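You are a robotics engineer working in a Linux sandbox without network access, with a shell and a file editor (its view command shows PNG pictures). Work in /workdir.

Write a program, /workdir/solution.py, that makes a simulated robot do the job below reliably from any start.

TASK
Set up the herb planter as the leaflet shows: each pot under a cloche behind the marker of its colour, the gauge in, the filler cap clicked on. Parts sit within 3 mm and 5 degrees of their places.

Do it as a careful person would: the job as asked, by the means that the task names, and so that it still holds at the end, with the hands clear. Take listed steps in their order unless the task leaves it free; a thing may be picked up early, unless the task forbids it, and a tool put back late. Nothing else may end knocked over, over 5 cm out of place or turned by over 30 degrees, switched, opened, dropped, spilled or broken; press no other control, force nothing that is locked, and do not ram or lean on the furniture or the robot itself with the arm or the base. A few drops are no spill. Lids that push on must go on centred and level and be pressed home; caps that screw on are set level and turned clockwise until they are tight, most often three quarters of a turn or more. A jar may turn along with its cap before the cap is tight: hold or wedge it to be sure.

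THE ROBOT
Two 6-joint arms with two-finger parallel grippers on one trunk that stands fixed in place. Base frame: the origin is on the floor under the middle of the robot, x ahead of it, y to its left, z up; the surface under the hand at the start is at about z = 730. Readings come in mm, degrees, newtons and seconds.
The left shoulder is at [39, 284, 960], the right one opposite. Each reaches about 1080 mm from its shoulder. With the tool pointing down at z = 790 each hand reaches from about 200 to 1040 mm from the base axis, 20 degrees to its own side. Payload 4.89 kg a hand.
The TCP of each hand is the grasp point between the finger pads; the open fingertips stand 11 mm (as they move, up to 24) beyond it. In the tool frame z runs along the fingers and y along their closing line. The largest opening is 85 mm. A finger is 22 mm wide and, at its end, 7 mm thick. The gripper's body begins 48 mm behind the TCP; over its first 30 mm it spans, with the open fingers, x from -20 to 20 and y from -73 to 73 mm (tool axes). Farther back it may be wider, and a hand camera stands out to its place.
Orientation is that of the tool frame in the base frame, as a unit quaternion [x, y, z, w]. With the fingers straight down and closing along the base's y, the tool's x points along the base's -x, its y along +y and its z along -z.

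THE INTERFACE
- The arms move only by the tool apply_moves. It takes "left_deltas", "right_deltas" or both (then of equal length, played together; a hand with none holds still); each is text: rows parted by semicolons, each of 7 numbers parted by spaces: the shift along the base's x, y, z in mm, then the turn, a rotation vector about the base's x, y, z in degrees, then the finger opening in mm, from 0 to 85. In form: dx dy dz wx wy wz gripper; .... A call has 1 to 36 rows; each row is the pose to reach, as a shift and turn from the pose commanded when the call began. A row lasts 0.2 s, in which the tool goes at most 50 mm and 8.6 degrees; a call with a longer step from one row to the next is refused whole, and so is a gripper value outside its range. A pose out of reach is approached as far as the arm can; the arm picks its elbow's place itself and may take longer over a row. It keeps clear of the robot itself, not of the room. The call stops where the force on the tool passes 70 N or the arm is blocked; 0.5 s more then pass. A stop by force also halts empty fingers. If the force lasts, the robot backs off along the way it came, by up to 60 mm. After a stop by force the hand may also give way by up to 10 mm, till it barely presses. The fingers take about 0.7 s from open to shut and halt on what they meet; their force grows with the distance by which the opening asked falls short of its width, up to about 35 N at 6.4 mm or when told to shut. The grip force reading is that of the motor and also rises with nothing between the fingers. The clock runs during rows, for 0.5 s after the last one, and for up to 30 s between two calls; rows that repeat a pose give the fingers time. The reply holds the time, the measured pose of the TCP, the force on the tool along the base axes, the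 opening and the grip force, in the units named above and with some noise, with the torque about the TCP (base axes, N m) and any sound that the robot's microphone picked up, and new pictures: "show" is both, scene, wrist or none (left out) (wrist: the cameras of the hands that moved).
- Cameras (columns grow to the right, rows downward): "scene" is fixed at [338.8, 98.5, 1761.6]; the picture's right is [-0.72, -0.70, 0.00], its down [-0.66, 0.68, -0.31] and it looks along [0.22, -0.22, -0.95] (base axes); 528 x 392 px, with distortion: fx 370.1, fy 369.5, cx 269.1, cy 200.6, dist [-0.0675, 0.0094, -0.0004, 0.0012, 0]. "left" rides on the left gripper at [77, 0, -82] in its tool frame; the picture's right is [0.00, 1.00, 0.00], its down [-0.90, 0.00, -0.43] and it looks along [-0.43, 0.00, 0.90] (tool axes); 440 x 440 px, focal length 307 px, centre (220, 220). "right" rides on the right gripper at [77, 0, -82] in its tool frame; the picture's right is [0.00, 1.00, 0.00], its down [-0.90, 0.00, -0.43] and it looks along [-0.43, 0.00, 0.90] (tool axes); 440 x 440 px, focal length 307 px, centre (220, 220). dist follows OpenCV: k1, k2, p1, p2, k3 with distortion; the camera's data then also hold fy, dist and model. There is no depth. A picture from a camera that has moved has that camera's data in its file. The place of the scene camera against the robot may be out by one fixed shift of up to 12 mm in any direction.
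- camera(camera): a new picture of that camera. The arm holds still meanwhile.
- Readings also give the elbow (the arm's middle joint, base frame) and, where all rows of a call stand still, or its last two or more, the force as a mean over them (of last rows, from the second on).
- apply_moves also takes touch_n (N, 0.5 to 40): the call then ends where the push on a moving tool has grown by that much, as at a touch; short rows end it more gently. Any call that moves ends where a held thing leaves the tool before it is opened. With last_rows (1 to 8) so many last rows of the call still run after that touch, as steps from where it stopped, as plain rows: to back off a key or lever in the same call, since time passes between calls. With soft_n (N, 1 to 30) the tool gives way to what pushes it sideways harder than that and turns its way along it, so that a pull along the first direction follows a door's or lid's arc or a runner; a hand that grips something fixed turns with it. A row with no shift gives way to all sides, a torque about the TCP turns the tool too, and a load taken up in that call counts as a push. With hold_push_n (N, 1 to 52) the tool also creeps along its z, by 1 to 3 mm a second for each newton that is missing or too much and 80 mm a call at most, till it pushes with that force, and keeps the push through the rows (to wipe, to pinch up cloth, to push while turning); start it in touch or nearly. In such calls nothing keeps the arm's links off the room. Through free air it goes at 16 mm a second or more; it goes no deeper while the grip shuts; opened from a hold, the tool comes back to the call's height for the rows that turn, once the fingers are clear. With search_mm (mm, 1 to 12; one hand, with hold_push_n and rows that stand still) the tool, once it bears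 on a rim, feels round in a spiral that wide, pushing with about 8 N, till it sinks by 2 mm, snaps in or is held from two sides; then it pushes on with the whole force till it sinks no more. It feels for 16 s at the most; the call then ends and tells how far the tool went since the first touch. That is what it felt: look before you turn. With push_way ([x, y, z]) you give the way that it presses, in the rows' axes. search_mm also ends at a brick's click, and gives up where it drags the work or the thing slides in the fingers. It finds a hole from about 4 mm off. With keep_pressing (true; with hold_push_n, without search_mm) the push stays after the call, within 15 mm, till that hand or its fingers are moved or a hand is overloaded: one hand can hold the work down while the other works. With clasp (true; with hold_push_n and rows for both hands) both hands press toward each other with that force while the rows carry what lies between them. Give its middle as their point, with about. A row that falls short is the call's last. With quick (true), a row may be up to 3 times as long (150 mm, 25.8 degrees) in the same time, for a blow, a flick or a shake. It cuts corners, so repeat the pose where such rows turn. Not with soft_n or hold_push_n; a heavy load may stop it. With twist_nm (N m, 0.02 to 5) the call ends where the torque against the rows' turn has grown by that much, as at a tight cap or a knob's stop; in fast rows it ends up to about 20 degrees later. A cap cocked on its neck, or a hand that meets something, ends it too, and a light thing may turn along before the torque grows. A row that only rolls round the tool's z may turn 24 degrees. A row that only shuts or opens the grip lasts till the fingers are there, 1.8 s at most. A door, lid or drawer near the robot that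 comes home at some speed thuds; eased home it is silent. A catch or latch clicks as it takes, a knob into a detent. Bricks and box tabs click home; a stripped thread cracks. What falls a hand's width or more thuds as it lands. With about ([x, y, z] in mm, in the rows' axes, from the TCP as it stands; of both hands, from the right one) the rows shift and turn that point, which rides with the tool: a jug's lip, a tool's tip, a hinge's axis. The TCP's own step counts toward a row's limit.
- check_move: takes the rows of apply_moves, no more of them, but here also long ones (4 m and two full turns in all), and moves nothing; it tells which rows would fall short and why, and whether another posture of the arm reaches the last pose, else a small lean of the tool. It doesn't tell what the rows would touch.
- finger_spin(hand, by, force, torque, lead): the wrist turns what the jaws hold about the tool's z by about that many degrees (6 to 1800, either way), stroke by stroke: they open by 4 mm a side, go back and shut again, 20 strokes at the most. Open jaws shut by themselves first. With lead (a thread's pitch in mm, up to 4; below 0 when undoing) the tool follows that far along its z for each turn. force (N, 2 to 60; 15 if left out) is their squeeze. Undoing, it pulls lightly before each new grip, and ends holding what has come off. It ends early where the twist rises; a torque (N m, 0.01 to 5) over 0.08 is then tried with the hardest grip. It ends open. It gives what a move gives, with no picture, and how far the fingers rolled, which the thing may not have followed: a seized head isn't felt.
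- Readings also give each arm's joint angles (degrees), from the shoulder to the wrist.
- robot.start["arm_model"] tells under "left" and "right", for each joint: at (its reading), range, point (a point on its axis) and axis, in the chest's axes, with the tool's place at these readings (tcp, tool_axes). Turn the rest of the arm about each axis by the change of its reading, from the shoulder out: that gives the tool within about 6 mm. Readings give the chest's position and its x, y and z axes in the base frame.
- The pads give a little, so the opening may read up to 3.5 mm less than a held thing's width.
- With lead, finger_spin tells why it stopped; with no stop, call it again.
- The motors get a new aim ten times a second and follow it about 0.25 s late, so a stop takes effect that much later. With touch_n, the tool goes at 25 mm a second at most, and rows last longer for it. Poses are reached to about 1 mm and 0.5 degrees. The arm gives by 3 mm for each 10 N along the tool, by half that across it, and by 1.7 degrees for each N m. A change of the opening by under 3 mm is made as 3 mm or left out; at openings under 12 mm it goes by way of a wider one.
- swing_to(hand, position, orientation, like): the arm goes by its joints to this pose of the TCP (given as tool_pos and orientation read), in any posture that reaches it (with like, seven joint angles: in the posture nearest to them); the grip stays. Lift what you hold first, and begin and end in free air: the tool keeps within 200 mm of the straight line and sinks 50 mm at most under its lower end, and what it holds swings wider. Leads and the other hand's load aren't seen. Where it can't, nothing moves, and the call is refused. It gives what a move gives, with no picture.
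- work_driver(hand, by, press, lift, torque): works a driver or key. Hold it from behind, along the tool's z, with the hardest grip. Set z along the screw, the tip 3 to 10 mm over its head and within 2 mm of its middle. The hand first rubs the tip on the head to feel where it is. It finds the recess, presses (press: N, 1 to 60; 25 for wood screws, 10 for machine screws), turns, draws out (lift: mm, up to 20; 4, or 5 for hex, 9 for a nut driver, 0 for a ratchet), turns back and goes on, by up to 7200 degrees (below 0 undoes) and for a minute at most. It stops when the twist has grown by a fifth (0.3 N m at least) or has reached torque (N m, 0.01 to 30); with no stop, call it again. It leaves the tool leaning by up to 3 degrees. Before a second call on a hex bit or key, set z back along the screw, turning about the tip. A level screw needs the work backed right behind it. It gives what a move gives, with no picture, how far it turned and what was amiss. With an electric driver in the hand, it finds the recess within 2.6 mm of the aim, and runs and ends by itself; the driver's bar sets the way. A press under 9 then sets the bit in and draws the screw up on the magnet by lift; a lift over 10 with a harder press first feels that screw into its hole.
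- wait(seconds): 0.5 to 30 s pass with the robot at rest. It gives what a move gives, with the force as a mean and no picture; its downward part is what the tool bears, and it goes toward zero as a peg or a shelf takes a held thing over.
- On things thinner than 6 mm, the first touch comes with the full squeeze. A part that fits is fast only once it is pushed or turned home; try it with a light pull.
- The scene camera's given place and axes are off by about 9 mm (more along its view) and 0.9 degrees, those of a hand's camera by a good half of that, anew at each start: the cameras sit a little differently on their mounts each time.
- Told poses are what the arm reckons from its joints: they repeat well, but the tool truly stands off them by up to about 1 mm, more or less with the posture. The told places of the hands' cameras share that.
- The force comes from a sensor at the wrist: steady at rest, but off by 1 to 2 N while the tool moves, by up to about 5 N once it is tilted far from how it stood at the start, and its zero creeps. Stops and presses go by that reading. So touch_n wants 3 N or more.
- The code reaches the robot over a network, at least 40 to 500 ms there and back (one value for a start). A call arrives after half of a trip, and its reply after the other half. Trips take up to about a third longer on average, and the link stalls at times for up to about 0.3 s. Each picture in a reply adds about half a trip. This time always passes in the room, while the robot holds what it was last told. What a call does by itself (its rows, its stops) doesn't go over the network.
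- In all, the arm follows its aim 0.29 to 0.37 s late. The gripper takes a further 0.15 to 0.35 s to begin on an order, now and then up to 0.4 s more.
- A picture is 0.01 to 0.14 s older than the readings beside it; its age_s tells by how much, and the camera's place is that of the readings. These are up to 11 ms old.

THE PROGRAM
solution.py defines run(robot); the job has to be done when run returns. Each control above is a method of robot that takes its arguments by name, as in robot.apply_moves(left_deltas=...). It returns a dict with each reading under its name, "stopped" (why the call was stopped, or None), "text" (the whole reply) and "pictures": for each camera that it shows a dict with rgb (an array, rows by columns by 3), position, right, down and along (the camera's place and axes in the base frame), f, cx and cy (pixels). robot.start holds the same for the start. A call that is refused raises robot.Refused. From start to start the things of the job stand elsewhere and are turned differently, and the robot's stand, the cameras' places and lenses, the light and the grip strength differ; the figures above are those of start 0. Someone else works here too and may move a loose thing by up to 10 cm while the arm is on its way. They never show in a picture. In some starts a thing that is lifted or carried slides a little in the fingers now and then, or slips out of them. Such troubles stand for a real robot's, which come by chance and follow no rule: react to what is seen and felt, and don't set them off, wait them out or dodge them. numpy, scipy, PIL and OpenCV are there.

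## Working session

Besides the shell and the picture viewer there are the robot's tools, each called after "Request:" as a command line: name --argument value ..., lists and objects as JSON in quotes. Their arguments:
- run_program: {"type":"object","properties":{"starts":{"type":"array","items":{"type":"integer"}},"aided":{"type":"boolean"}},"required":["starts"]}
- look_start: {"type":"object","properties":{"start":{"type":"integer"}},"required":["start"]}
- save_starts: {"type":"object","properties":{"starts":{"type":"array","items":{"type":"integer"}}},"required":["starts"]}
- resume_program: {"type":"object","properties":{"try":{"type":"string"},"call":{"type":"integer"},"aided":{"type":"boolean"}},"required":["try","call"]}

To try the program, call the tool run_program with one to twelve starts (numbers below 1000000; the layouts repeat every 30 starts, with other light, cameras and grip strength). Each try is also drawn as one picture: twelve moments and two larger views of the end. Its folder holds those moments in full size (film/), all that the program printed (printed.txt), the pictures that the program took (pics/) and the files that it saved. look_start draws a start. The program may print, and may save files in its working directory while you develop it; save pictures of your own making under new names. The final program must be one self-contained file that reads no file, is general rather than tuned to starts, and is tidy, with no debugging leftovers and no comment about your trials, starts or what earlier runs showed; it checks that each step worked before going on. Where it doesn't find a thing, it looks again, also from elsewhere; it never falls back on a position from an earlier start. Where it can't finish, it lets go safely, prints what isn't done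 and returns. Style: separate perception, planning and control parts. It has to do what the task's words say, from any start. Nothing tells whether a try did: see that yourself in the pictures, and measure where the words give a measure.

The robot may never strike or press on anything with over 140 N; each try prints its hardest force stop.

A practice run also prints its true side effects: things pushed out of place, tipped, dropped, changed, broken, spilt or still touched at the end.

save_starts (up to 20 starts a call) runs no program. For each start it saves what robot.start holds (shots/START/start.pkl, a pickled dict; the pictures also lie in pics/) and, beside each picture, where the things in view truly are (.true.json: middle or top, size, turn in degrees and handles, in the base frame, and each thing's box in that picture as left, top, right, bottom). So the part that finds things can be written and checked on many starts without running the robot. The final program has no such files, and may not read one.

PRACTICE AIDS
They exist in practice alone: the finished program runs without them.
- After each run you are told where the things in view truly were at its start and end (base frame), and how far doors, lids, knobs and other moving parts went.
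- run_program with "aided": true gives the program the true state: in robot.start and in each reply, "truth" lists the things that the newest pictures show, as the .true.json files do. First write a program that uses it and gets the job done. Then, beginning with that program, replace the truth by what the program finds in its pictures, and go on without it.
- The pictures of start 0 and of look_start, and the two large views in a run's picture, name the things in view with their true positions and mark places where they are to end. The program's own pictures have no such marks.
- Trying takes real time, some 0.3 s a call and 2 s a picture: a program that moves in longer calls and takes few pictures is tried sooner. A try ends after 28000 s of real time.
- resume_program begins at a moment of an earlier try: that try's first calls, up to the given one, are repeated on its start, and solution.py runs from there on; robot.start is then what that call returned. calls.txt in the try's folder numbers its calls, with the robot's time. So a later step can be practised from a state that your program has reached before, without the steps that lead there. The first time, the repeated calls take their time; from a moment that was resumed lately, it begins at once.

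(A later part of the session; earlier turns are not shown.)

```bash
cd /workdir && ls dev dev/src runs && wc -l dev/src/*.py && ls runs/013_start29 | head -30
```

```text
dev:
ba1.pkl
ba1.py
ba2.py
ba3.py
build.sh
data.py
edge.py
exp1.py
exp2.py
exp3.py
exp4.py
explib.py
geo.py
hold
mont.py
rec.py
side.py
src
src_v0
t1.py
t_find.py

dev/src:
00_head.py
10_model.py
20_view.py
25_fit.py
30_scene.py
40_kin.py
50_plan.py
60_arm.py
70_job.py

runs:
002_start1
004_start0
005_start0
005_start29
005_start7
006_start0
007_start0
008_start0
009_start0
010_start0
011_start0
012_start101
012_start103
012_start109
012_start111
012_start116
012_start119
012_start122
012_start125
013_start29
  130 dev/src/00_head.py
  111 dev/src/10_model.py
  213 dev/src/20_view.py
  227 dev/src/25_fit.py
  186 dev/src/30_scene.py
   56 dev/src/40_kin.py
  159 dev/src/50_plan.py
   97 dev/src/60_arm.py
  337 dev/src/70_job.py
 1516 total
calls.txt
film
film.png
log.txt
pics
printed.txt
solution.py
v001.pkl
v002.pkl
v003.pkl
v004.pkl
v005.pkl
v006.pkl
v007.pkl
v008.pkl
v009.pkl
v010.pkl
v011.pkl
v012.pkl
v013.pkl
v014.pkl
v015.pkl
v016.pkl
v017.pkl
v018.pkl
v019.pkl
v020.pkl
v021.pkl
v022.pkl
v023.pkl
```

```bash
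cd /workdir && cat dev/src/00_head.py dev/src/10_model.py dev/src/20_view.py
```

```text
"""Sets up the herb planter in the order of its leaflet.

The trough is drawn to a free place that both arms reach. The deck, the filler
cap, the pots, the markers, the gauge and the cloches then go on one by one.
Each part is measured with a hand camera where it stands, again in the fingers
and once more at its place. Lengths are in mm, angles in degrees, forces in N;
a pose is a 4 x 4 matrix.
"""
import itertools
from dataclasses import dataclass
from functools import cached_property

import cv2
import numpy as np
from scipy.ndimage import gaussian_filter1d
from scipy.optimize import least_squares
from scipy.spatial import ConvexHull
from scipy.spatial.transform import Rotation


# =============================================================================
# Geometry
# =============================================================================

UP = np.array([0.0, 0.0, 1.0])
inv = np.linalg.inv
norm = np.linalg.norm


def shift(x=0.0, y=0.0, z=0.0):
    pose = np.eye(4)
    pose[:3, 3] = x, y, z
    return pose


def turn(x=0.0, y=0.0, z=0.0):
    """The pose of a rotation vector."""
    pose = np.eye(4)
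    pose[:3, :3] = cv2.Rodrigues(np.radians([x, y, z], dtype=float))[0]
    return pose


def nudge(six):
    """The pose of a shift followed by a rotation vector."""
    pose = turn(*six[3:])
    pose[:3, 3] = six[:3]
    return pose


def rotvec(pose):
    return Rotation.from_matrix(pose[:3, :3]).as_rotvec(degrees=True)


def apply(pose, points):
    return np.asarray(points, float) @ pose[:3, :3].T + pose[:3, 3]


def origin(pose):
    return pose[:3, 3].copy()


def yaw_of(pose):
    return np.degrees(np.arctan2(pose[1, 0], pose[0, 0]))


def tilt_of(pose):
    return np.degrees(np.arccos(np.clip(pose[2, 2], -1, 1)))


def wrap(angle, period=360.0):
    return (angle + period / 2) % period - period / 2


def unit(vectors):
    return vectors / np.maximum(norm(vectors, axis=-1, keepdims=True), 1e-9)


def ring(radius, z=0.0, centre=(0.0, 0.0), count=48):
    angle = np.arange(count) * 2 * np.pi / count
    return np.c_[centre[0] + radius * np.cos(angle), centre[1] + radius * np.sin(angle), np.full(count, z)]


def rectangle(x, y, z=0.0):
    """A level rectangle, from its two ranges."""
    return np.array([(x[0], y[0], z), (x[1], y[0], z), (x[1], y[1], z), (x[0], y[1], z)], float)


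def rounded_rectangle(half_x, half_y, radius, z=0.0):
    angle = np.radians(np.linspace(0, 90, 7))
    arc = np.c_[half_x - radius + radius * np.cos(angle), half_y - radius + radius * np.sin(angle)]
    outline = np.vstack([arc, arc[::-1] * [-1, 1], -arc, arc[::-1] * [1, -1]])
    return np.c_[outline, np.full(len(outline), z)]


def resample(polygon, spacing):
    """Evenly spaced points on a closed polygon, and its direction at each."""
    closed = np.vstack([polygon, polygon[:1]])
    steps = np.diff(closed, axis=0)
    lengths = norm(steps, axis=1)
    ends = np.cumsum(lengths)
    count = max(8, int(ends[-1] / spacing))
    along = (np.arange(count) + 0.5) * ends[-1] / count
    side = np.searchsorted(ends, along)
    share = 1 - (ends[side] - along) / lengths[side]
    return closed[side] + share[:, None] * steps[side], unit(steps[side])


class Solid:
    """The convex solid that some level outlines span."""

    def __init__(self, *outlines):
        self.corners = np.vstack(outlines)
        self.faces = np.unique(ConvexHull(self.corners).equations.round(3), axis=0)

    def hides(self, eye, points, margin):
        """Which points lie behind the solid, or within `margin` of being so."""
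        rate = (points - eye) @ self.faces[:, :3].T
        crossing = (margin - self.faces[:, 3] - self.faces[:, :3] @ eye) / np.where(rate == 0, 1e-9, rate)
        enter = np.where(rate < 0, crossing, 0.0).max(1)
        leave = np.where(rate >= 0, crossing, 1.0).min(1)
        return enter < np.minimum(leave, 1.0)


def lathe(*profile, centre=(0.0, 0.0)):
    """A round solid, from pairs of radius and height."""
    return Solid(*(ring(radius, z, centre) for radius, z in profile))


def box(x, y, z):
    return Solid(rectangle(x, y, z[0]), rectangle(x, y, z[1]))
# =============================================================================
# The kit and the hand, by their dimensions
# =============================================================================

TABLE_Z = 730.0
BOARD_Z = TABLE_Z + 10.0
HERB_COLOURS = ("red", "yellow", "blue")

# A part's frame lies in the middle of its foot. The deck's lies in the middle
# of its top face, with the filler neck toward +x and the rail toward -y.
HALF_LENGTH, HALF_WIDTH, CORNER = 145.0, 55.0, 22.0
TROUGH_HEIGHT, TROUGH_WALL = 58.0, 6.0
DECK_PLATE, DECK_LIP = 4.0, 7.0
HOLE_X, HOLE_Y, HOLE_RADIUS = (-92.0, -16.0, 60.0), 10.0, 25.5
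NECK, NECK_TOP, CAP_TOP = (117.0, 22.0), 12.0, 16.6
SOCKET, SOCKET_TOP = (117.0, -20.0), 8.0
RAIL_X, RAIL_Y, RAIL_TOP = (-118.0, 86.0), -42.0, 16.0


def planter_outline(z):
    return rounded_rectangle(HALF_LENGTH, HALF_WIDTH, CORNER, z)


def rail_outline(z):
    return rectangle(RAIL_X, (RAIL_Y - 6.0, RAIL_Y + 6.0), z)


@dataclass(eq=False)
class Kind:
    """A sort of part: how it looks, what room it takes and how it is handled."""
    pieces: list        # solids in the part's own colour; the first still shows when the part is in
    section: list       # outlines of the level cut by which it is sought from above
    bulk: list          # level outlines that a hand has to keep clear of
    symmetry: float     # the turn after which it looks the same; 0 for a round part
    grip: tuple         # where the fingertips go; they close along y
    width: float        # what then lies between them
    entry: float        # its height over its seat when it starts to go in
    rest: float = 0.0   # its frame's height over the board or table on which it stands
    large: bool = False
    black: tuple = ()   # its black solids

    @property
    def solids(self):
        return [*self.pieces, *self.black]


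TROUGH = Kind(pieces=[Solid(planter_outline(0), planter_outline(TROUGH_HEIGHT))],
              section=[planter_outline(TROUGH_HEIGHT)],
              bulk=[planter_outline(TROUGH_HEIGHT), planter_outline(TROUGH_HEIGHT / 2)],
              symmetry=180, grip=(0, TROUGH_WALL / 2 - HALF_WIDTH, 36), width=TROUGH_WALL, entry=0, large=True)
DECK = Kind(pieces=[Solid(planter_outline(-DECK_PLATE), planter_outline(0))],
            section=[planter_outline(0)] + [ring(HOLE_RADIUS, 0, (x, HOLE_Y)) for x in HOLE_X],
            bulk=[planter_outline(0), rail_outline(RAIL_TOP), ring(11.2, NECK_TOP, NECK), ring(9.5, SOCKET_TOP, SOCKET)],
            symmetry=360, grip=(0, RAIL_Y, 3), width=12, entry=DECK_LIP, rest=DECK_PLATE + DECK_LIP, large=True)
CAP = Kind(pieces=[lathe((14.8, 0), (14.8, 15.7), (14.0, 16.6))],
           section=[ring(14, 14)], bulk=[ring(15, 16.6), ring(15, 6)],
           symmetry=0, grip=(0, 0, 4), width=30, entry=NECK_TOP)
POT = Kind(pieces=[lathe((28, 42), (28, 53.4), (27.4, 54)), lathe((19, 0), (24.5, 42))],
           section=[ring(28.5, 51), ring(24, 51)], bulk=[ring(12, 56), ring(28, 54), ring(28, 42), ring(22, 20)],
           symmetry=0, grip=(0, 0, 45), width=56, entry=42)
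MARKER = Kind(pieces=[box((-17, 17), (-1.5, 1.5), (15, 37))],
              section=[rectangle((-16, 16), (-2.5, 2.5), 27)],
              bulk=[rectangle((-17, 17), (-1.5, 1.5), 37), rectangle((-26, 26), (-6, 6), 15)],
              symmetry=180, grip=(0, 0, 20), width=3, entry=15, rest=1)
GAUGE = Kind(pieces=[lathe((7.5, 59), (7.5, 84), (6.5, 86), (4.5, 87))],
             black=(lathe((9, 55.5), (9, 59)), lathe((3.6, 0), (4.65, 1.5), (4.65, 55.5))),
             section=[ring(7.5, 80)], bulk=[ring(7.5, 87), ring(9, 59), ring(13, 30), ring(13, 10)],
             symmetry=0, grip=(0, 0, 64), width=14.5, entry=55.5)
CLOCHE = Kind(pieces=[lathe((9, 66), (9, 75), (8.2, 76))],
              section=[ring(8.5, 73)],
              bulk=[ring(9, 76), ring(14, 64), ring(24, 56), ring(32.5, 42), ring(32.5, 20), ring(32.5, 5)],
              symmetry=0, grip=(0, 0, 66), width=18, entry=13)


@dataclass(eq=False)
class Thing:
    name: str
    kind: Kind
    colour: str
    place: np.ndarray = None    # its seat, in the frame of the part that takes it
    pose: np.ndarray = None     # where it was last seen; None while it is lost or in a hand
    done: bool = False

    def bulk(self):
        return apply(self.pose, np.vstack([resample(outline, 4.0)[0] for outline in self.kind.bulk]))


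DOWN = np.diag([-1.0, 1.0, -1.0, 1.0])
MOUNT = shift(77.0, 0.0, -81.6) @ turn(y=-25.48) @ turn(z=90.0)
FULL_OPENING, PAD_HALF = 85.0, 11.0


def tip_reach(gap):
    """How far the fingertips stand beyond the TCP at this opening."""
    link = 57.15
    return -32.9 + link * np.sqrt(1 - ((gap / 2 - 5.5) / link) ** 2)


def finger_boxes(gap):
    """Boxes in the tool frame that hold the fingers, each as its lowest and highest corner."""
    tip, half = tip_reach(gap), gap / 2
    one_side = [((-11, half, tip - 8), (11, half + 7, tip)),
                ((-11, half, tip - 38), (11, half + 13, tip - 8)),
                ((-19.5, half + 1, tip - 56), (19.5, half + 34, tip - 35)),
                ((-19.5, min(half, 6), -95), (19.5, min(half + 46, 73), tip - 56))]
    mirrored = [((low[0], -high[1], low[2]), (high[0], -low[1], high[2])) for low, high in one_side]
    return np.array(one_side + mirrored, float)


BODY_BOXES = np.array([((-20, -42, -80), (20, 42, -48)), ((-38, -38, -200), (38, 38, -72)),
                       ((-58, -22, -115), (-35, 22, -72)), ((68, -17, -112), (106, 17, -73))], float)
# =============================================================================
# Perception: pictures
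# =============================================================================

TABLE_RGB = np.array([130.0, 158.0, 122.0])

# Ranges of hue, saturation and brightness in a picture that is balanced on the table's green.
COLOUR_RANGES = {"red": [((-15, 19), (0.48, 1), (0.2, 9))],
                 "yellow": [((38, 66), (0.5, 1), (0.35, 9))],
                 "blue": [((198, 240), (0.42, 1), (0.2, 9))],
                 "teal": [((160, 194), (0.33, 1), (0.3, 9))],
                 "green": [((113, 148), (0.33, 1), (0.15, 9))],
                 "white": [((-60, 300), (0, 0.18), (0.66, 9))],
                 "beige": [((30, 80), (0, 0.36), (0.5, 9)), ((-60, 300), (0, 0.08), (0.7, 9))],
                 "grey": [((140, 260), (0, 0.28), (0.15, 0.7)), ((-60, 300), (0, 0.07), (0.15, 0.62))],
                 "table": [((85, 135), (0.13, 0.36), (0.25, 9))]}

# Weights of red, green and blue under which a thing of this colour is brighter than its background.
COLOUR_CUES = {"red": (1.0, -2.0, 0.6), "yellow": (-0.4, 1.5, -1.3), "blue": (-1.0, 0.0, 1.0),
               "teal": (-1.0, 0.0, 1.0), "green": (-0.7, 1.0, -0.6), "white": (0.5, 0.0, 0.5),
               "dark": (-0.33, -0.33, -0.33)}


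class Camera:
    """What is known of a hand camera's errors. Its views share it, so they gain from a better calibration."""

    def __init__(self):
        self.offset = np.zeros(6)
        self.gain = np.ones(3)
        self.calibrated = False

    def balance(self, views):
        """Takes out the camera's colour cast, so that the table gets its usual green."""
        pixels = np.vstack([view.raw[::3, ::3].reshape(-1, 3) for view in views]).astype(float)
        green = pixels[(pixels[:, 1] > 1.04 * pixels[:, [0, 2]].max(1)) & (pixels[:, 1] > 60)]
        if len(green) > 0.05 * len(pixels):
            self.gain = TABLE_RGB / np.median(green, axis=0)


class View:
    """A picture of a hand camera, with its geometry."""

    def __init__(self, picture, camera, gap):
        self.raw = np.asarray(picture["rgb"])[..., :3]
        self.camera, self.gap = camera, gap
        axes = np.array([picture["right"], picture["down"], picture["along"]], float).T
        self.told = shift(*picture["position"])
        self.told[:3, :3] = Rotation.from_matrix(axes).as_matrix()
        self.tool = self.told @ inv(MOUNT)
        self.lens = np.array([[picture["f"], 0, picture["cx"] - 0.5], [0, picture["f"], picture["cy"] - 0.5], [0, 0, 1]])

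    @property
    def eye(self):
        return apply(self.told, self.camera.offset[:3])

    def projection(self, offset=None):
        return self.lens @ inv(self.told @ nudge(self.camera.offset if offset is None else offset))[:3]

    def project(self, points, offset=None):
        projection = self.projection(offset)
        scaled = points @ projection[:, :3].T + projection[:, 3]
        return scaled[..., :2] / np.maximum(scaled[..., 2:], 1.0)

    def on_plane(self, pixel, z):
        """The point at height z that shows at this pixel."""
        ray = np.linalg.solve(self.projection()[:, :3], np.r_[pixel, 1.0])
        return self.eye + ray * (z - self.eye[2]) / ray[2]

    def inside(self, pixels, margin=3.0):
        size = np.array(self.raw.shape[1::-1])
        return ((pixels > margin) & (pixels < size - 1 - margin)).all(-1)

    def behind_fingers(self, points, margin=0.6):
        to_tool = inv(self.tool)
        eye = apply(to_tool, self.eye)
        rays = apply(to_tool, points) - eye
        rays = np.where(abs(rays) < 1e-9, 1e-9, rays)[:, None]
        boxes = finger_boxes(self.gap)
        low, high = (boxes[:, 0] - margin - eye) / rays, (boxes[:, 1] + margin - eye) / rays
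        enter, leave = np.minimum(low, high).max(2), np.maximum(low, high).min(2)
        return ((enter < leave) & (enter < 1) & (leave > 0)).any(1)

    def shows(self, points):
        return self.inside(self.project(points)) & ~self.behind_fingers(points)

    def silhouette(self, solids, margin):
        """The pixels that convex solids cover, each given by its corners in the base frame."""
        mask = np.zeros(self.raw.shape[:2], np.uint8)
        for corners in solids:
            pixels = np.clip(self.project(corners), -5000, 5000).round().astype(np.int32)
            cv2.fillConvexPoly(mask, cv2.convexHull(pixels), 1)
        return cv2.dilate(mask, np.ones((2 * margin + 1,) * 2, np.uint8)) > 0

    @cached_property
    def unhidden(self):
        boxes = [np.array(list(itertools.product(*corners.T))) for corners in finger_boxes(self.gap)]
        return ~self.silhouette([apply(self.tool, corners) for corners in boxes], 3)

    @property
    def rgb(self):
        gain = self.camera.gain
        return np.minimum(self.raw * gain, 255 * gain.min()).astype(np.float32)

    @property
    def hsv(self):
        """Hue (-60 to 300), saturation and brightness, as three images."""
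        hue, saturation, brightness = cv2.split(cv2.cvtColor(self.rgb / 255, cv2.COLOR_RGB2HSV))
        return np.where(hue > 300, hue - 360, hue), saturation, brightness

    def mask(self, colour):
        """The pixels of this colour."""
        hsv = self.hsv
        return self.unhidden & np.any(
            [np.all([(low <= image) & (image <= high) for image, (low, high) in zip(hsv, ranges)], axis=0)
             for ranges in COLOUR_RANGES[colour]], axis=0)

    def cue(self, name):
        """An image in which things of this colour are bright; "rgb" is the picture itself."""
        picture = self.raw.astype(np.float32)
        return picture if name == "rgb" else picture @ (self.camera.gain * COLOUR_CUES[name]).astype(np.float32)


class Chart:
    """A square grid on a level plane, onto which pictures are mapped as if seen from straight above."""

    def __init__(self, centre, reach, cell):
        self.cell = cell
        self.corner = np.array(centre[:2], float) - reach
        self.size = 2 * int(reach / cell) + 1

    def cells(self, points):
        return (points[..., :2] - self.corner) / self.cell

    def point(self, column, row):
        return self.corner + self.cell * np.stack([column, row], axis=-1)

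    def chart(self, view, image, z):
        plane = np.array([[self.cell, 0, self.corner[0]], [0, self.cell, self.corner[1]], [0, 0, z], [0, 0, 1]])
        return cv2.warpPerspective(image.astype(np.float32), view.projection() @ plane, (self.size, self.size),
                                   flags=cv2.INTER_LINEAR | cv2.WARP_INVERSE_MAP)


def section_kernel(kind, yaw, cell):
    """A filter that gives 1 where a part's section is filled and its surroundings are empty."""
    fine = 4
    half = int((abs(kind.section[0][:, :2]).max() * 1.1 + 16) / cell)
    side = (2 * half + 1) * fine
    core = np.zeros((side, side), np.uint8)
    outlines = [apply(turn(z=yaw), outline)[:, :2] * fine / cell + (side - 1) / 2 for outline in kind.section]
    cv2.fillPoly(core, [outline.round().astype(np.int32) for outline in outlines], 1)
    distance = cv2.distanceTransform(1 - core, cv2.DIST_L2, 3) * cell / fine
    halo = (distance > 4) & (distance < 14)
    kernel = core / core.sum() - halo / halo.sum()
    return kernel.reshape(2 * half + 1, fine, 2 * half + 1, fine).sum((1, 3)).astype(np.float32)


def seek(thing, views, centre, reach, ground):
    """Yields likely poses of a thing that stands on the ground near the centre, each with a score, the best first."""
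    kind = thing.kind
    chart = Chart(centre, reach + 160 * kind.large, 4.0 if kind.large else 2.0)
    z = ground + kind.rest + kind.section[0][0, 2]
    filled = sum(chart.chart(view, view.mask(thing.colour), z) for view in views)
    seen = sum(chart.chart(view, view.unhidden, z) for view in views)
    filled /= np.maximum(seen, 0.5)
    score, yaws = np.zeros_like(filled), np.zeros_like(filled)
    for yaw in np.arange(0, kind.symmetry or 1, 4.0 if kind.large else 10.0) - kind.symmetry / 2:
        response = cv2.filter2D(filled, -1, section_kernel(kind, yaw, chart.cell), borderType=cv2.BORDER_CONSTANT)
        yaws[response > score] = yaw
        score = np.maximum(score, response)
    while score.max() > 0.2:
        row, column = np.unravel_index(score.argmax(), score.shape)
        yield shift(*chart.point(column, row), ground + kind.rest) @ turn(z=yaws[row, column]), score.max()
        cv2.circle(score, (int(column), int(row)), int(30 / chart.cell), 0, -1)


def leaflet_panel(view):
    """The pixels of the leaflet's view from above: a dark panel on white paper that holds the teal cap."""
    _, saturation, brightness = view.hsv
    paper = (brightness > 0.62) & (saturation < 0.25)
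    ink = cv2.morphologyEx((~paper).astype(np.uint8), cv2.MORPH_OPEN, np.ones((7, 7), np.uint8))
    ink &= view.unhidden
    teal = view.mask("teal")
    for contour in sorted(cv2.findContours(ink, cv2.RETR_LIST, cv2.CHAIN_APPROX_NONE)[0], key=cv2.contourArea)[::-1]:
        panel = cv2.fillConvexPoly(np.zeros_like(ink), cv2.convexHull(contour), 1)
        border = cv2.dilate(panel, np.ones((7, 7), np.uint8)) > cv2.dilate(panel, np.ones((3, 3), np.uint8))
        if (panel.sum() > 600 and view.inside(contour[:, 0]).all() and (teal & (panel > 0)).sum() > 5
                and (paper & view.unhidden)[border].mean() > 0.75 and np.median(brightness[panel > 0]) < 0.45):
            return panel > 0
    return None


def read_leaflet(view):
    """The colours of the herbs from the deck's far end to its filler end, if the view shows them."""
    panel = leaflet_panel(view)
    if panel is None:
        return None
    pixels = np.argwhere(panel)
    length = np.linalg.svd(pixels - pixels.mean(0), full_matrices=False)[2][0]
    along = (pixels @ length - (pixels @ length).min()) / np.ptp(pixels @ length)
    if np.median(along[view.mask("teal")[panel]]) < 0.5:
        along = 1 - along
    deck_x = (2 * along - 1) * HALF_LENGTH
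    hue, saturation, brightness = (image[panel] for image in view.hsv)
    chroma = np.maximum(saturation * brightness - 0.08, 0)
    amounts = {}
    for colour in HERB_COLOURS:
        low, high = COLOUR_RANGES[colour][0][0]
        weight = chroma * ((low - 5 < hue) & (hue < high - 5))
        amounts[colour] = np.array([weight[abs(deck_x - x) < 30].sum() for x in HOLE_X])
    if any(amount.max() < max(0.3, 0.65 * amount.sum()) for amount in amounts.values()):
        return None
    order = sorted(HERB_COLOURS, key=lambda colour: amounts[colour].argmax())
    return order if [amounts[colour].argmax() for colour in order] == [0, 1, 2] else None
```

```bash
cd /workdir && cat dev/src/25_fit.py dev/src/30_scene.py
```

```text
# =============================================================================
# Perception: fitting shapes to the edges in pictures
# =============================================================================

@dataclass
class Edges:
    """Points on the edges of a shape, with the edges' directions and outward sides."""
    points: np.ndarray
    along: np.ndarray
    outward: np.ndarray
    cue: str = "rgb"

    def where(self, keep):
        return Edges(self.points[keep], self.along[keep], self.outward[keep], self.cue)

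    def moved(self, pose):
        return Edges(apply(pose, self.points), self.along @ pose[:3, :3].T, self.outward @ pose[:3, :3].T, self.cue)

    def facing(self, eye):
        """How squarely the wall under each point faces the eye."""
        return (unit(eye - self.points) * self.outward).sum(1)

    def unhidden(self, eye, solids, pose=np.eye(4)):
        """The points that solids at this pose leave in sight."""
        eye, probes = apply(inv(pose), eye), apply(inv(pose), self.points + 1.4 * self.outward)
        keep = np.ones(len(probes), bool)
        for solid in solids:
            keep &= ~solid.hides(eye, probes, 0.5)
        return self.where(keep)


def level_edges(polygon, spacing, cue="rgb"):
    """The edges of a level polygon whose corners run anticlockwise."""
    points, along = resample(polygon, spacing)
    return Edges(points, along, np.cross(along, UP), cue)


def line_edges(start, end, count, outward, cue="rgb"):
    start, end = np.array(start, float), np.array(end, float)
    points = start + (np.arange(count)[:, None] + 0.5) / count * (end - start)
    return Edges(points, np.tile(unit(end - start), (count, 1)), np.tile(np.array(outward, float), (count, 1)), cue)


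def outline_edges(solid, eye, cue, spacing=1.5):
    """The outline of a solid as it shows from the eye."""
    sight = unit(solid.corners.mean(0) - eye)
    rays = solid.corners - eye
    flat = 1000 * rays @ np.linalg.svd(sight[None])[2][1:].T / (rays @ sight)[:, None]
    hull = solid.corners[cv2.convexHull(flat.astype(np.float32), returnPoints=False).ravel()]
    points, along = resample(hull, spacing)
    outward = unit(np.cross(along, points - eye))
    outward *= np.sign(((points - hull.mean(0)) * outward).sum(1))[:, None]
    return Edges(points, along, outward, cue)


def part_edges(thing, eye, seated=False, held=False):
    kind = thing.kind
    result = [outline_edges(solid, eye, thing.colour) for solid in kind.pieces[:1 if seated else None]]
    if held:
        result += [outline_edges(solid, eye, "dark") for solid in kind.black[1:]]
    return [edges.unhidden(eye, kind.solids) for edges in result]


def trough_edges(eye):
    rim = level_edges(planter_outline(TROUGH_HEIGHT), 4.0, "white")
    return [rim.where(rim.facing(eye) < 0.0)]


def deck_edges(eye, seated):
    outline = level_edges(planter_outline(0), 6.0)
    x, y = outline.points[:, 0], outline.points[:, 1]
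    behind_rail = (y < -50) & (x > RAIL_X[0] - 25) & (x < RAIL_X[1] + 25) & (eye[1] > RAIL_Y + 0.25 * eye[2])
    rail = level_edges(rail_outline(RAIL_TOP), 8.0)
    result = [outline.where((outline.facing(eye) < 0.05) & ~behind_rail), rail.where(rail.facing(eye) > 0.15),
              level_edges(ring(7.65, NECK_TOP, NECK), 2.5, "dark"),
              level_edges(ring(5.2, SOCKET_TOP, SOCKET), 2.0, "dark")]
    if seated:
        seam = level_edges(planter_outline(-DECK_PLATE), 6.0, "dark")
        result.append(seam.where(seam.facing(eye) > 0.15))
    for hole_x in HOLE_X:
        hole = level_edges(ring(HOLE_RADIUS, 0.0, (hole_x, HOLE_Y)), 4.0)
        result.append(hole.where(hole.facing(eye) > -0.05))
        for side in (-1, 1):
            slot_x, slot_y = hole_x + 6.2 * side, RAIL_Y + 1.7 * side
            result += [line_edges((hole_x - 4.5, slot_y, RAIL_TOP), (hole_x + 4.5, slot_y, RAIL_TOP),
                                  5, (0, side, 0), "dark"),
                       line_edges((slot_x, RAIL_Y - 0.8, RAIL_TOP), (slot_x, RAIL_Y + 0.8, RAIL_TOP),
                                  3, (side, 0, 0), "dark")]
    return result


def finger_edges(gap):
    """The edges of the pads of the open fingers, in the tool frame."""
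    tip = tip_reach(gap)
    result = []
    for side in (-1, 1):
        y = side * gap / 2
        result += [line_edges((-10.7, y, tip - 33), (-10.7, y, tip - 9), 16, (-1, 0, 0), "dark"),
                   line_edges((-5, y, tip), (5, y, tip), 10, (0, 0, 1), "dark"),
                   line_edges((11.2, y + side * 1.4, tip - 34), (11.2, y + side * 1.4, tip - 9), 10,
                              (0, side, 0), "dark"),
                   line_edges((11.2, y + side * 1.5, tip - 3.3), (11.2, y + side * 5.5, tip - 3.3), 6, (0, 0, 1))]
    return result


class Matches:
    """Where a picture shows the edges of a shape, each point sought within `reach` pixels across its edge."""
    STEP = 0.25

    def __init__(self, view, groups, pose, reach):
        self.view, self.sought = view, 0
        found = [(np.zeros((0, 3)), np.zeros((0, 2)), np.zeros((0, 2)))]
        for cue in sorted({edges.cue for edges in groups}):
            points, along, outward = (np.vstack([getattr(edges, name) for edges in groups if edges.cue == cue])
                                      for name in ("points", "along", "outward"))
            if len(points):
                self.sought += len(points)
                found.append(self._seek(Edges(points, along, outward, cue), pose, reach))
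        self.points, self.pixels, self.normals = (np.vstack(column) for column in zip(*found))

    def _seek(self, edges, pose, reach):
        pixels, ahead, outside = (self.view.project(apply(pose, edges.points + 0.1 * way))
                                  for way in (0, edges.along, edges.outward))
        along = unit(ahead - pixels)
        normals = along[:, ::-1] * [-1, 1]
        normals *= np.where((normals * (outside - pixels)).sum(1) < 0, -1, 1)[:, None]
        offsets = np.arange(-reach - 1.5, reach + 1.51, self.STEP)
        image, profile = self.view.cue(edges.cue), 0
        for aside in (-0.8, 0.0, 0.8):
            grid = ((pixels + aside * along)[:, None] + offsets[:, None] * normals[:, None]).astype(np.float32)
            profile = profile + cv2.remap(image, grid[..., 0], grid[..., 1], cv2.INTER_CUBIC,
                                          borderMode=cv2.BORDER_REPLICATE) / 3
        slope = gaussian_filter1d(profile, 2.4, axis=1, order=1, mode="nearest") / self.STEP
        slope = norm(slope, axis=2) / 1.5 if edges.cue == "rgb" else -slope
        middle = slope[:, 1:-1]
        peaks = (middle >= slope[:, :-2]) & (middle > slope[:, 2:]) & (abs(offsets[1:-1]) <= reach)
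        best = np.where(peaks, middle * np.exp(-0.5 * (offsets[1:-1] / reach) ** 2), 0).argmax(1)
        rows = np.arange(len(best))
        before, peak, after = (slope[rows, best + k] for k in range(3))
        place = offsets[best + 1] + self.STEP * 0.5 * (before - after) / np.minimum(before - 2 * peak + after, -1e-6)
        good = peaks[rows, best] & (peak > 4.0)
        return edges.points[good], (pixels + place[:, None] * normals)[good], normals[good]

    def errors(self, pose, offset=None):
        return ((self.view.project(apply(pose, self.points), offset) - self.pixels) * self.normals).sum(1)


def match_shape(view, shape, pose, reach):
    """`shape` gives the edges that show from an eye, both in the shape's frame."""
    groups = shape(apply(inv(pose), view.eye))
    return Matches(view, [edges.where(view.shows(apply(pose, edges.points))) for edges in groups], pose, reach)


@dataclass
class Fit:
    pose: np.ndarray
    share: float    # of the edge points in view, how many were found where the pose puts them
    count: int

    @property
    def good(self):
        return self.share > 0.55 and self.count >= 15


def fit_shape(shape, views, guess, leeway, reach=8.0, pivot=(0, 0, 0)):
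    """The pose near `guess` at which a shape's edges lie on those in the pictures.

    `leeway` tells how far the shape is expected to shift along its own axes and to turn about them at the pivot.
    """
    change, leeway = np.zeros(6), np.array(leeway, float)
    before, after = guess @ shift(*pivot), inv(shift(*pivot))

    def errors(six):
        return np.concatenate([match.errors(before @ nudge(six) @ after) for match in matches])

    for span in [span for span in (14, 8, 5, 3, 2, 1.5) if span <= reach]:
        matches = [match_shape(view, shape, before @ nudge(change) @ after, span) for view in views]
        for _ in range(4):
            error = errors(change)
            slopes = np.array([(errors(change + 0.01 * axis) - error) / 0.01 for axis in np.eye(6)]).T
            weight = 1 / (1 + (error / (0.3 * span)) ** 2)
            change = change - np.linalg.solve(slopes.T @ (weight[:, None] * slopes) + np.diag(leeway ** -2),
                                              slopes.T @ (weight * error) + change / leeway ** 2)
    count = int((abs(errors(change)) < 1.0).sum())
    return Fit(before @ nudge(change) @ after, count / max(1, sum(match.sought for match in matches)), count)


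def seek_fingers(view):
    """A first calibration of a hand camera, from where the open fingers show."""
    light = cv2.GaussianBlur(np.log(view.raw.mean(2) + 20), (0, 0), 1.5)
    groups = [edges for edges in finger_edges(view.gap) if edges.cue == "dark"]
    points = np.vstack([edges.points for edges in groups])
    outward = np.vstack([edges.outward for edges in groups])
    steps = np.arange(-14.0, 14.1, 1.0)
    trials = np.array(list(itertools.product(steps, steps, steps[::2])))
    moved = trials @ view.told[:3, :3].T

    def brightness(side):
        pixels = view.project(apply(view.tool, points + side * outward)[None] - moved[:, None], np.zeros(6))
        pixels = pixels.astype(np.float32)
        return cv2.remap(light, pixels[..., 0], pixels[..., 1], cv2.INTER_LINEAR, borderMode=cv2.BORDER_REPLICATE)

    contrast = np.minimum(brightness(1.0) - brightness(-1.0), 0.5).sum(1)
    view.camera.offset = np.r_[trials[contrast.argmax()], 0, 0, 0]
    calibrate([view], reaches=(5, 3, 2, 1.5))


def calibrate(views, shape=None, pose=np.eye(4), reaches=(5, 3, 2, 1.5)):
    """Refines a camera's offset from views of its open fingers and, if given, of a shape at rest.

    Returns the share of the shape's edges that then fit.
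    """
    camera = views[0].camera
    leeway = np.array([10, 10, 10, 0.5, 0.5, 0.5, 10, 10, 3, 0.3, 0.3, 3])
    finger_weight = (0.6 if shape else 1.0) / np.sqrt(len(views))

    def errors(values):
        return np.concatenate([finger_weight * match.errors(match.view.tool, values[:6]) for match in fingers]
                              + [match.errors(pose @ nudge(values[6:]), values[:6]) for match in others]
                              + [0.3 * values / leeway])

    for reach in reaches:
        fingers = [Matches(view, finger_edges(view.gap), view.tool, reach) for view in views]
        others = [match_shape(view, shape, pose, reach) for view in views if shape]
        values = least_squares(errors, np.r_[camera.offset, np.zeros(6)], loss="cauchy", f_scale=0.25 * reach).x
        camera.offset, pose = values[:6], pose @ nudge(values[6:])
    return sum((abs(match.errors(pose)) < 1.0).sum() for match in others) / max(1, sum(m.sought for m in others))
# =============================================================================
# Perception: the things on the table
# =============================================================================

WORK_CENTRE, WORK_REACH = (650.0, -170.0), 780.0


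@dataclass
class Hold:
    """A thing in the fingers."""
    thing: Thing
    grasp: np.ndarray   # the tool's pose in the thing's frame
    bias: np.ndarray    # what the picture's fit was off by while the thing's pose was still known
    home: np.ndarray    # where the thing stood


class Scene:
    """What is known of the table and the parts."""

    def __init__(self):
        self.trough = Thing("the trough", TROUGH, "beige")
        self.deck = Thing("the deck", DECK, "grey", shift(z=TROUGH_HEIGHT + DECK_PLATE))
        self.cap = Thing("the filler cap", CAP, "teal", shift(*NECK))
        self.pots = [Thing(f"the {colour} pot", POT, colour) for colour in HERB_COLOURS]
        self.markers = [Thing(f"the {colour} marker", MARKER, colour) for colour in HERB_COLOURS]
        self.gauge = Thing("the gauge", GAUGE, "white", shift(*SOCKET, SOCKET_TOP - GAUGE.entry))
        self.cloches = [Thing(f"cloche {number}", CLOCHE, "green") for number in (1, 2, 3)]
        self.chart = Chart(WORK_CENTRE, WORK_REACH, 5.0)
        self.table_outline = None
        self.arrange(HERB_COLOURS)

    def arrange(self, colours):
        """Gives the herbs their places, in this order toward the filler end."""
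        for things in (self.pots, self.markers):
            things.sort(key=lambda thing: colours.index(thing.colour))
        for x, pot, marker, cloche in zip(HOLE_X, self.pots, self.markers, self.cloches):
            pot.place = shift(x, HOLE_Y, -POT.entry)
            marker.place = shift(x, RAIL_Y, RAIL_TOP - MARKER.entry)
            cloche.place = shift(x, HOLE_Y, 0)

    @property
    def parts(self):
        """What goes onto the deck, in the order of the leaflet."""
        return [self.cap, *self.pots, *self.markers, self.gauge, *self.cloches]

    @property
    def things(self):
        return [self.trough, self.deck, *self.parts]

    def others(self, thing):
        return [other for other in self.things if other is not thing and other.pose is not None]

    def obstacles(self, thing):
        """Points on all other things."""
        return np.vstack([other.bulk() for other in self.others(thing)] + [np.zeros((1, 3))])

    def neighbours(self, thing, view):
        """The loose things near a thing that the view should show."""
        return [other for other in self.others(thing)
                if other.kind in (CAP, POT, CLOCHE) and not other.done and view.shows(other.bulk()).mean() > 0.8
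                and norm(origin(other.pose) - origin(thing.pose)) < 200]

    def base_of(self, thing):
        return self.trough if thing is self.deck else self.deck

    def set_pose(self, thing, pose):
        """Notes a thing's pose; what is built together with it moves along."""
        if thing.pose is not None and self.deck.done and thing in (self.trough, self.deck):
            change = pose @ inv(thing.pose)
            for other in self.others(thing):
                if other.done or other is self.trough:
                    other.pose = change @ other.pose
        thing.pose = pose

    # ---- shapes ----

    def edges(self, thing, eye, held):
        if thing is self.trough:
            return trough_edges(eye)
        if thing is not self.deck:
            return part_edges(thing, eye, thing.done, held)
        riders = [(part, inv(thing.pose) @ part.pose) for part in self.parts if part.done]
        groups = deck_edges(eye, thing.done)
        for part, pose in riders:
            if part.kind in (CAP, POT):
                groups += [edges.moved(pose).where(slice(None, None, 3))
                           for edges in part_edges(part, apply(inv(pose), eye), seated=True)]
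        for part, pose in riders:
            groups = [edges.unhidden(eye, part.kind.solids, pose) for edges in groups]
        return groups

    def shape(self, thing, pose, hold=None):
        """A thing's edges as a function of the eye, less what other things hide when it is at about this pose."""
        screens = [(other.kind.solids, other.pose) for other in self.others(thing)
                   if not other.kind.large and not (other.done and thing is self.deck)
                   and norm(origin(other.pose) - origin(pose)) < (260 if thing.kind.large else 130)]
        if hold is not None:
            screens.append((hold[0].kind.solids, hold[1]))

        def edges_from(eye):
            groups = self.edges(thing, eye, False)
            for solids, screen in screens:
                groups = [edges.unhidden(eye, solids, inv(pose) @ screen) for edges in groups]
            return groups
        return edges_from

    # ---- measuring ----

    def fit(self, thing, views, guess, hold=None, reach=8.0):
        """Fits a thing that stands on its support."""
        kind = thing.kind
        held = None if hold is None else (hold.thing, views[-1].tool @ inv(hold.grasp))
        shape = self.shape(thing, guess, held)
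        yaw = 5.0 if kind.symmetry else 0.01
        if thing is self.deck and not thing.done:
            return fit_shape(shape, views, guess, (8, 8, 3, 0.5, 0.5, yaw), reach)
        if not thing.done and kind in (CAP, POT, CLOCHE):
            guess = fit_shape(shape, views, guess, (8, 8, 4, 0.01, 0.01, yaw), reach).pose
            level = min((TABLE_Z, BOARD_Z), key=lambda z: abs(z - guess[2, 3]))
            guess = shift(z=level - guess[2, 3]) @ guess
        return fit_shape(shape, views, guess, (8, 8, 0.01, 0.01, 0.01, yaw), reach)

    def measure(self, thing, views, hold=None):
        """Measures a thing where it was last seen; tells whether it is there."""
        fit = self.fit(thing, views, thing.pose, hold)
        if fit.good:
            self.set_pose(thing, fit.pose)
        return fit.good

    def find(self, thing, views, centre=WORK_CENTRE, reach=WORK_REACH, hold=None):
        """Seeks a thing within reach of the centre; tells whether it was found."""
        ground = TABLE_Z if thing is self.trough else BOARD_Z
        if thing.done and thing is self.deck:
            ground = thing.pose[2, 3] - DECK.rest
        rated = []
        guesses = (entry for entry in seek(thing, views, centre, reach, ground) if self.plausible(thing, entry[0]))
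        for guess, score in itertools.islice(guesses, 5):
            if rated and score < 0.6 * rated[0][1]:
                break
            section = apply(guess, thing.kind.section[0])
            nearest = sorted(views, key=lambda view: norm(view.eye - origin(guess)) - 500 * view.shows(section).mean())
            fit = max((self.fit(thing, [view], guess, hold, 14 if thing.kind.large else 5) for view in nearest[:2]),
                      key=lambda fit: fit.share * fit.good)
            if fit.good:
                rated.append((fit.pose, score, fit.share))
        if rated:
            self.set_pose(thing, max(rated, key=lambda entry: entry[1] + entry[2])[0])
        return bool(rated)

    def plausible(self, thing, pose):
        """Whether a thing may stand at this pose: on the table, and not in another's place."""
        if cv2.pointPolygonTest(self.table_outline, tuple(map(float, pose[:2, 3])), False) < 0:
            return False
        if thing.kind.large:
            return True
        return all(norm((other.bulk() - origin(pose))[:, :2], axis=1).min() > 13
                   for other in self.others(thing) if not other.kind.large and other.kind is not MARKER)

    def map_table(self, views):
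        green = sum(self.chart.chart(view, view.mask("table"), TABLE_Z) for view in views) > 0.5
        solid = cv2.morphologyEx(green.astype(np.uint8), cv2.MORPH_OPEN, np.ones((7, 7), np.uint8))
        contours = cv2.findContours(solid, cv2.RETR_EXTERNAL, cv2.CHAIN_APPROX_SIMPLE)[0]
        if contours:
            hull = cv2.convexHull(max(contours, key=cv2.contourArea))[:, 0]
            self.table_outline = self.chart.point(*hull.T).astype(np.float32)

    def room(self, views):
        """For each cell of the chart, the distance to whatever is neither bare table nor the trough."""
        bare, seen, covered = (np.zeros((self.chart.size,) * 2, bool) for _ in range(3))
        for view in views:
            trough = view.silhouette([apply(self.trough.pose, TROUGH.pieces[0].corners)], 5)
            bare |= self.chart.chart(view, view.mask("table") & ~trough, TABLE_Z) > 0.5
            seen |= self.chart.chart(view, view.unhidden & ~trough, TABLE_Z) > 0.5
            covered |= self.chart.chart(view, trough, TABLE_Z) > 0.5
        free = cv2.medianBlur((bare | (covered & ~seen)).astype(np.uint8), 3)
        columns, rows = np.clip(self.chart.cells(self.obstacles(self.trough)), 0, self.chart.size - 1).astype(int).T
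        free[rows, columns] = 0
        inside, outside = (cv2.distanceTransform(mask, cv2.DIST_L2, 5) for mask in (free, 1 - free))
        return self.chart.cell * (inside - outside)

    def fit_held(self, hold, view):
        """Where a held thing shows; it can have slid only between the pads."""
        thing = hold.thing
        guess = view.tool @ inv(hold.grasp) @ inv(hold.bias)
        leeway = (3, 1, 3, 1, 3, 0.5) if thing.kind.large else (3, 0.5, 3, 0.3, 4, 0.01)
        return fit_shape(lambda eye: self.edges(thing, eye, True), [view], guess, leeway, pivot=thing.kind.grip)
```

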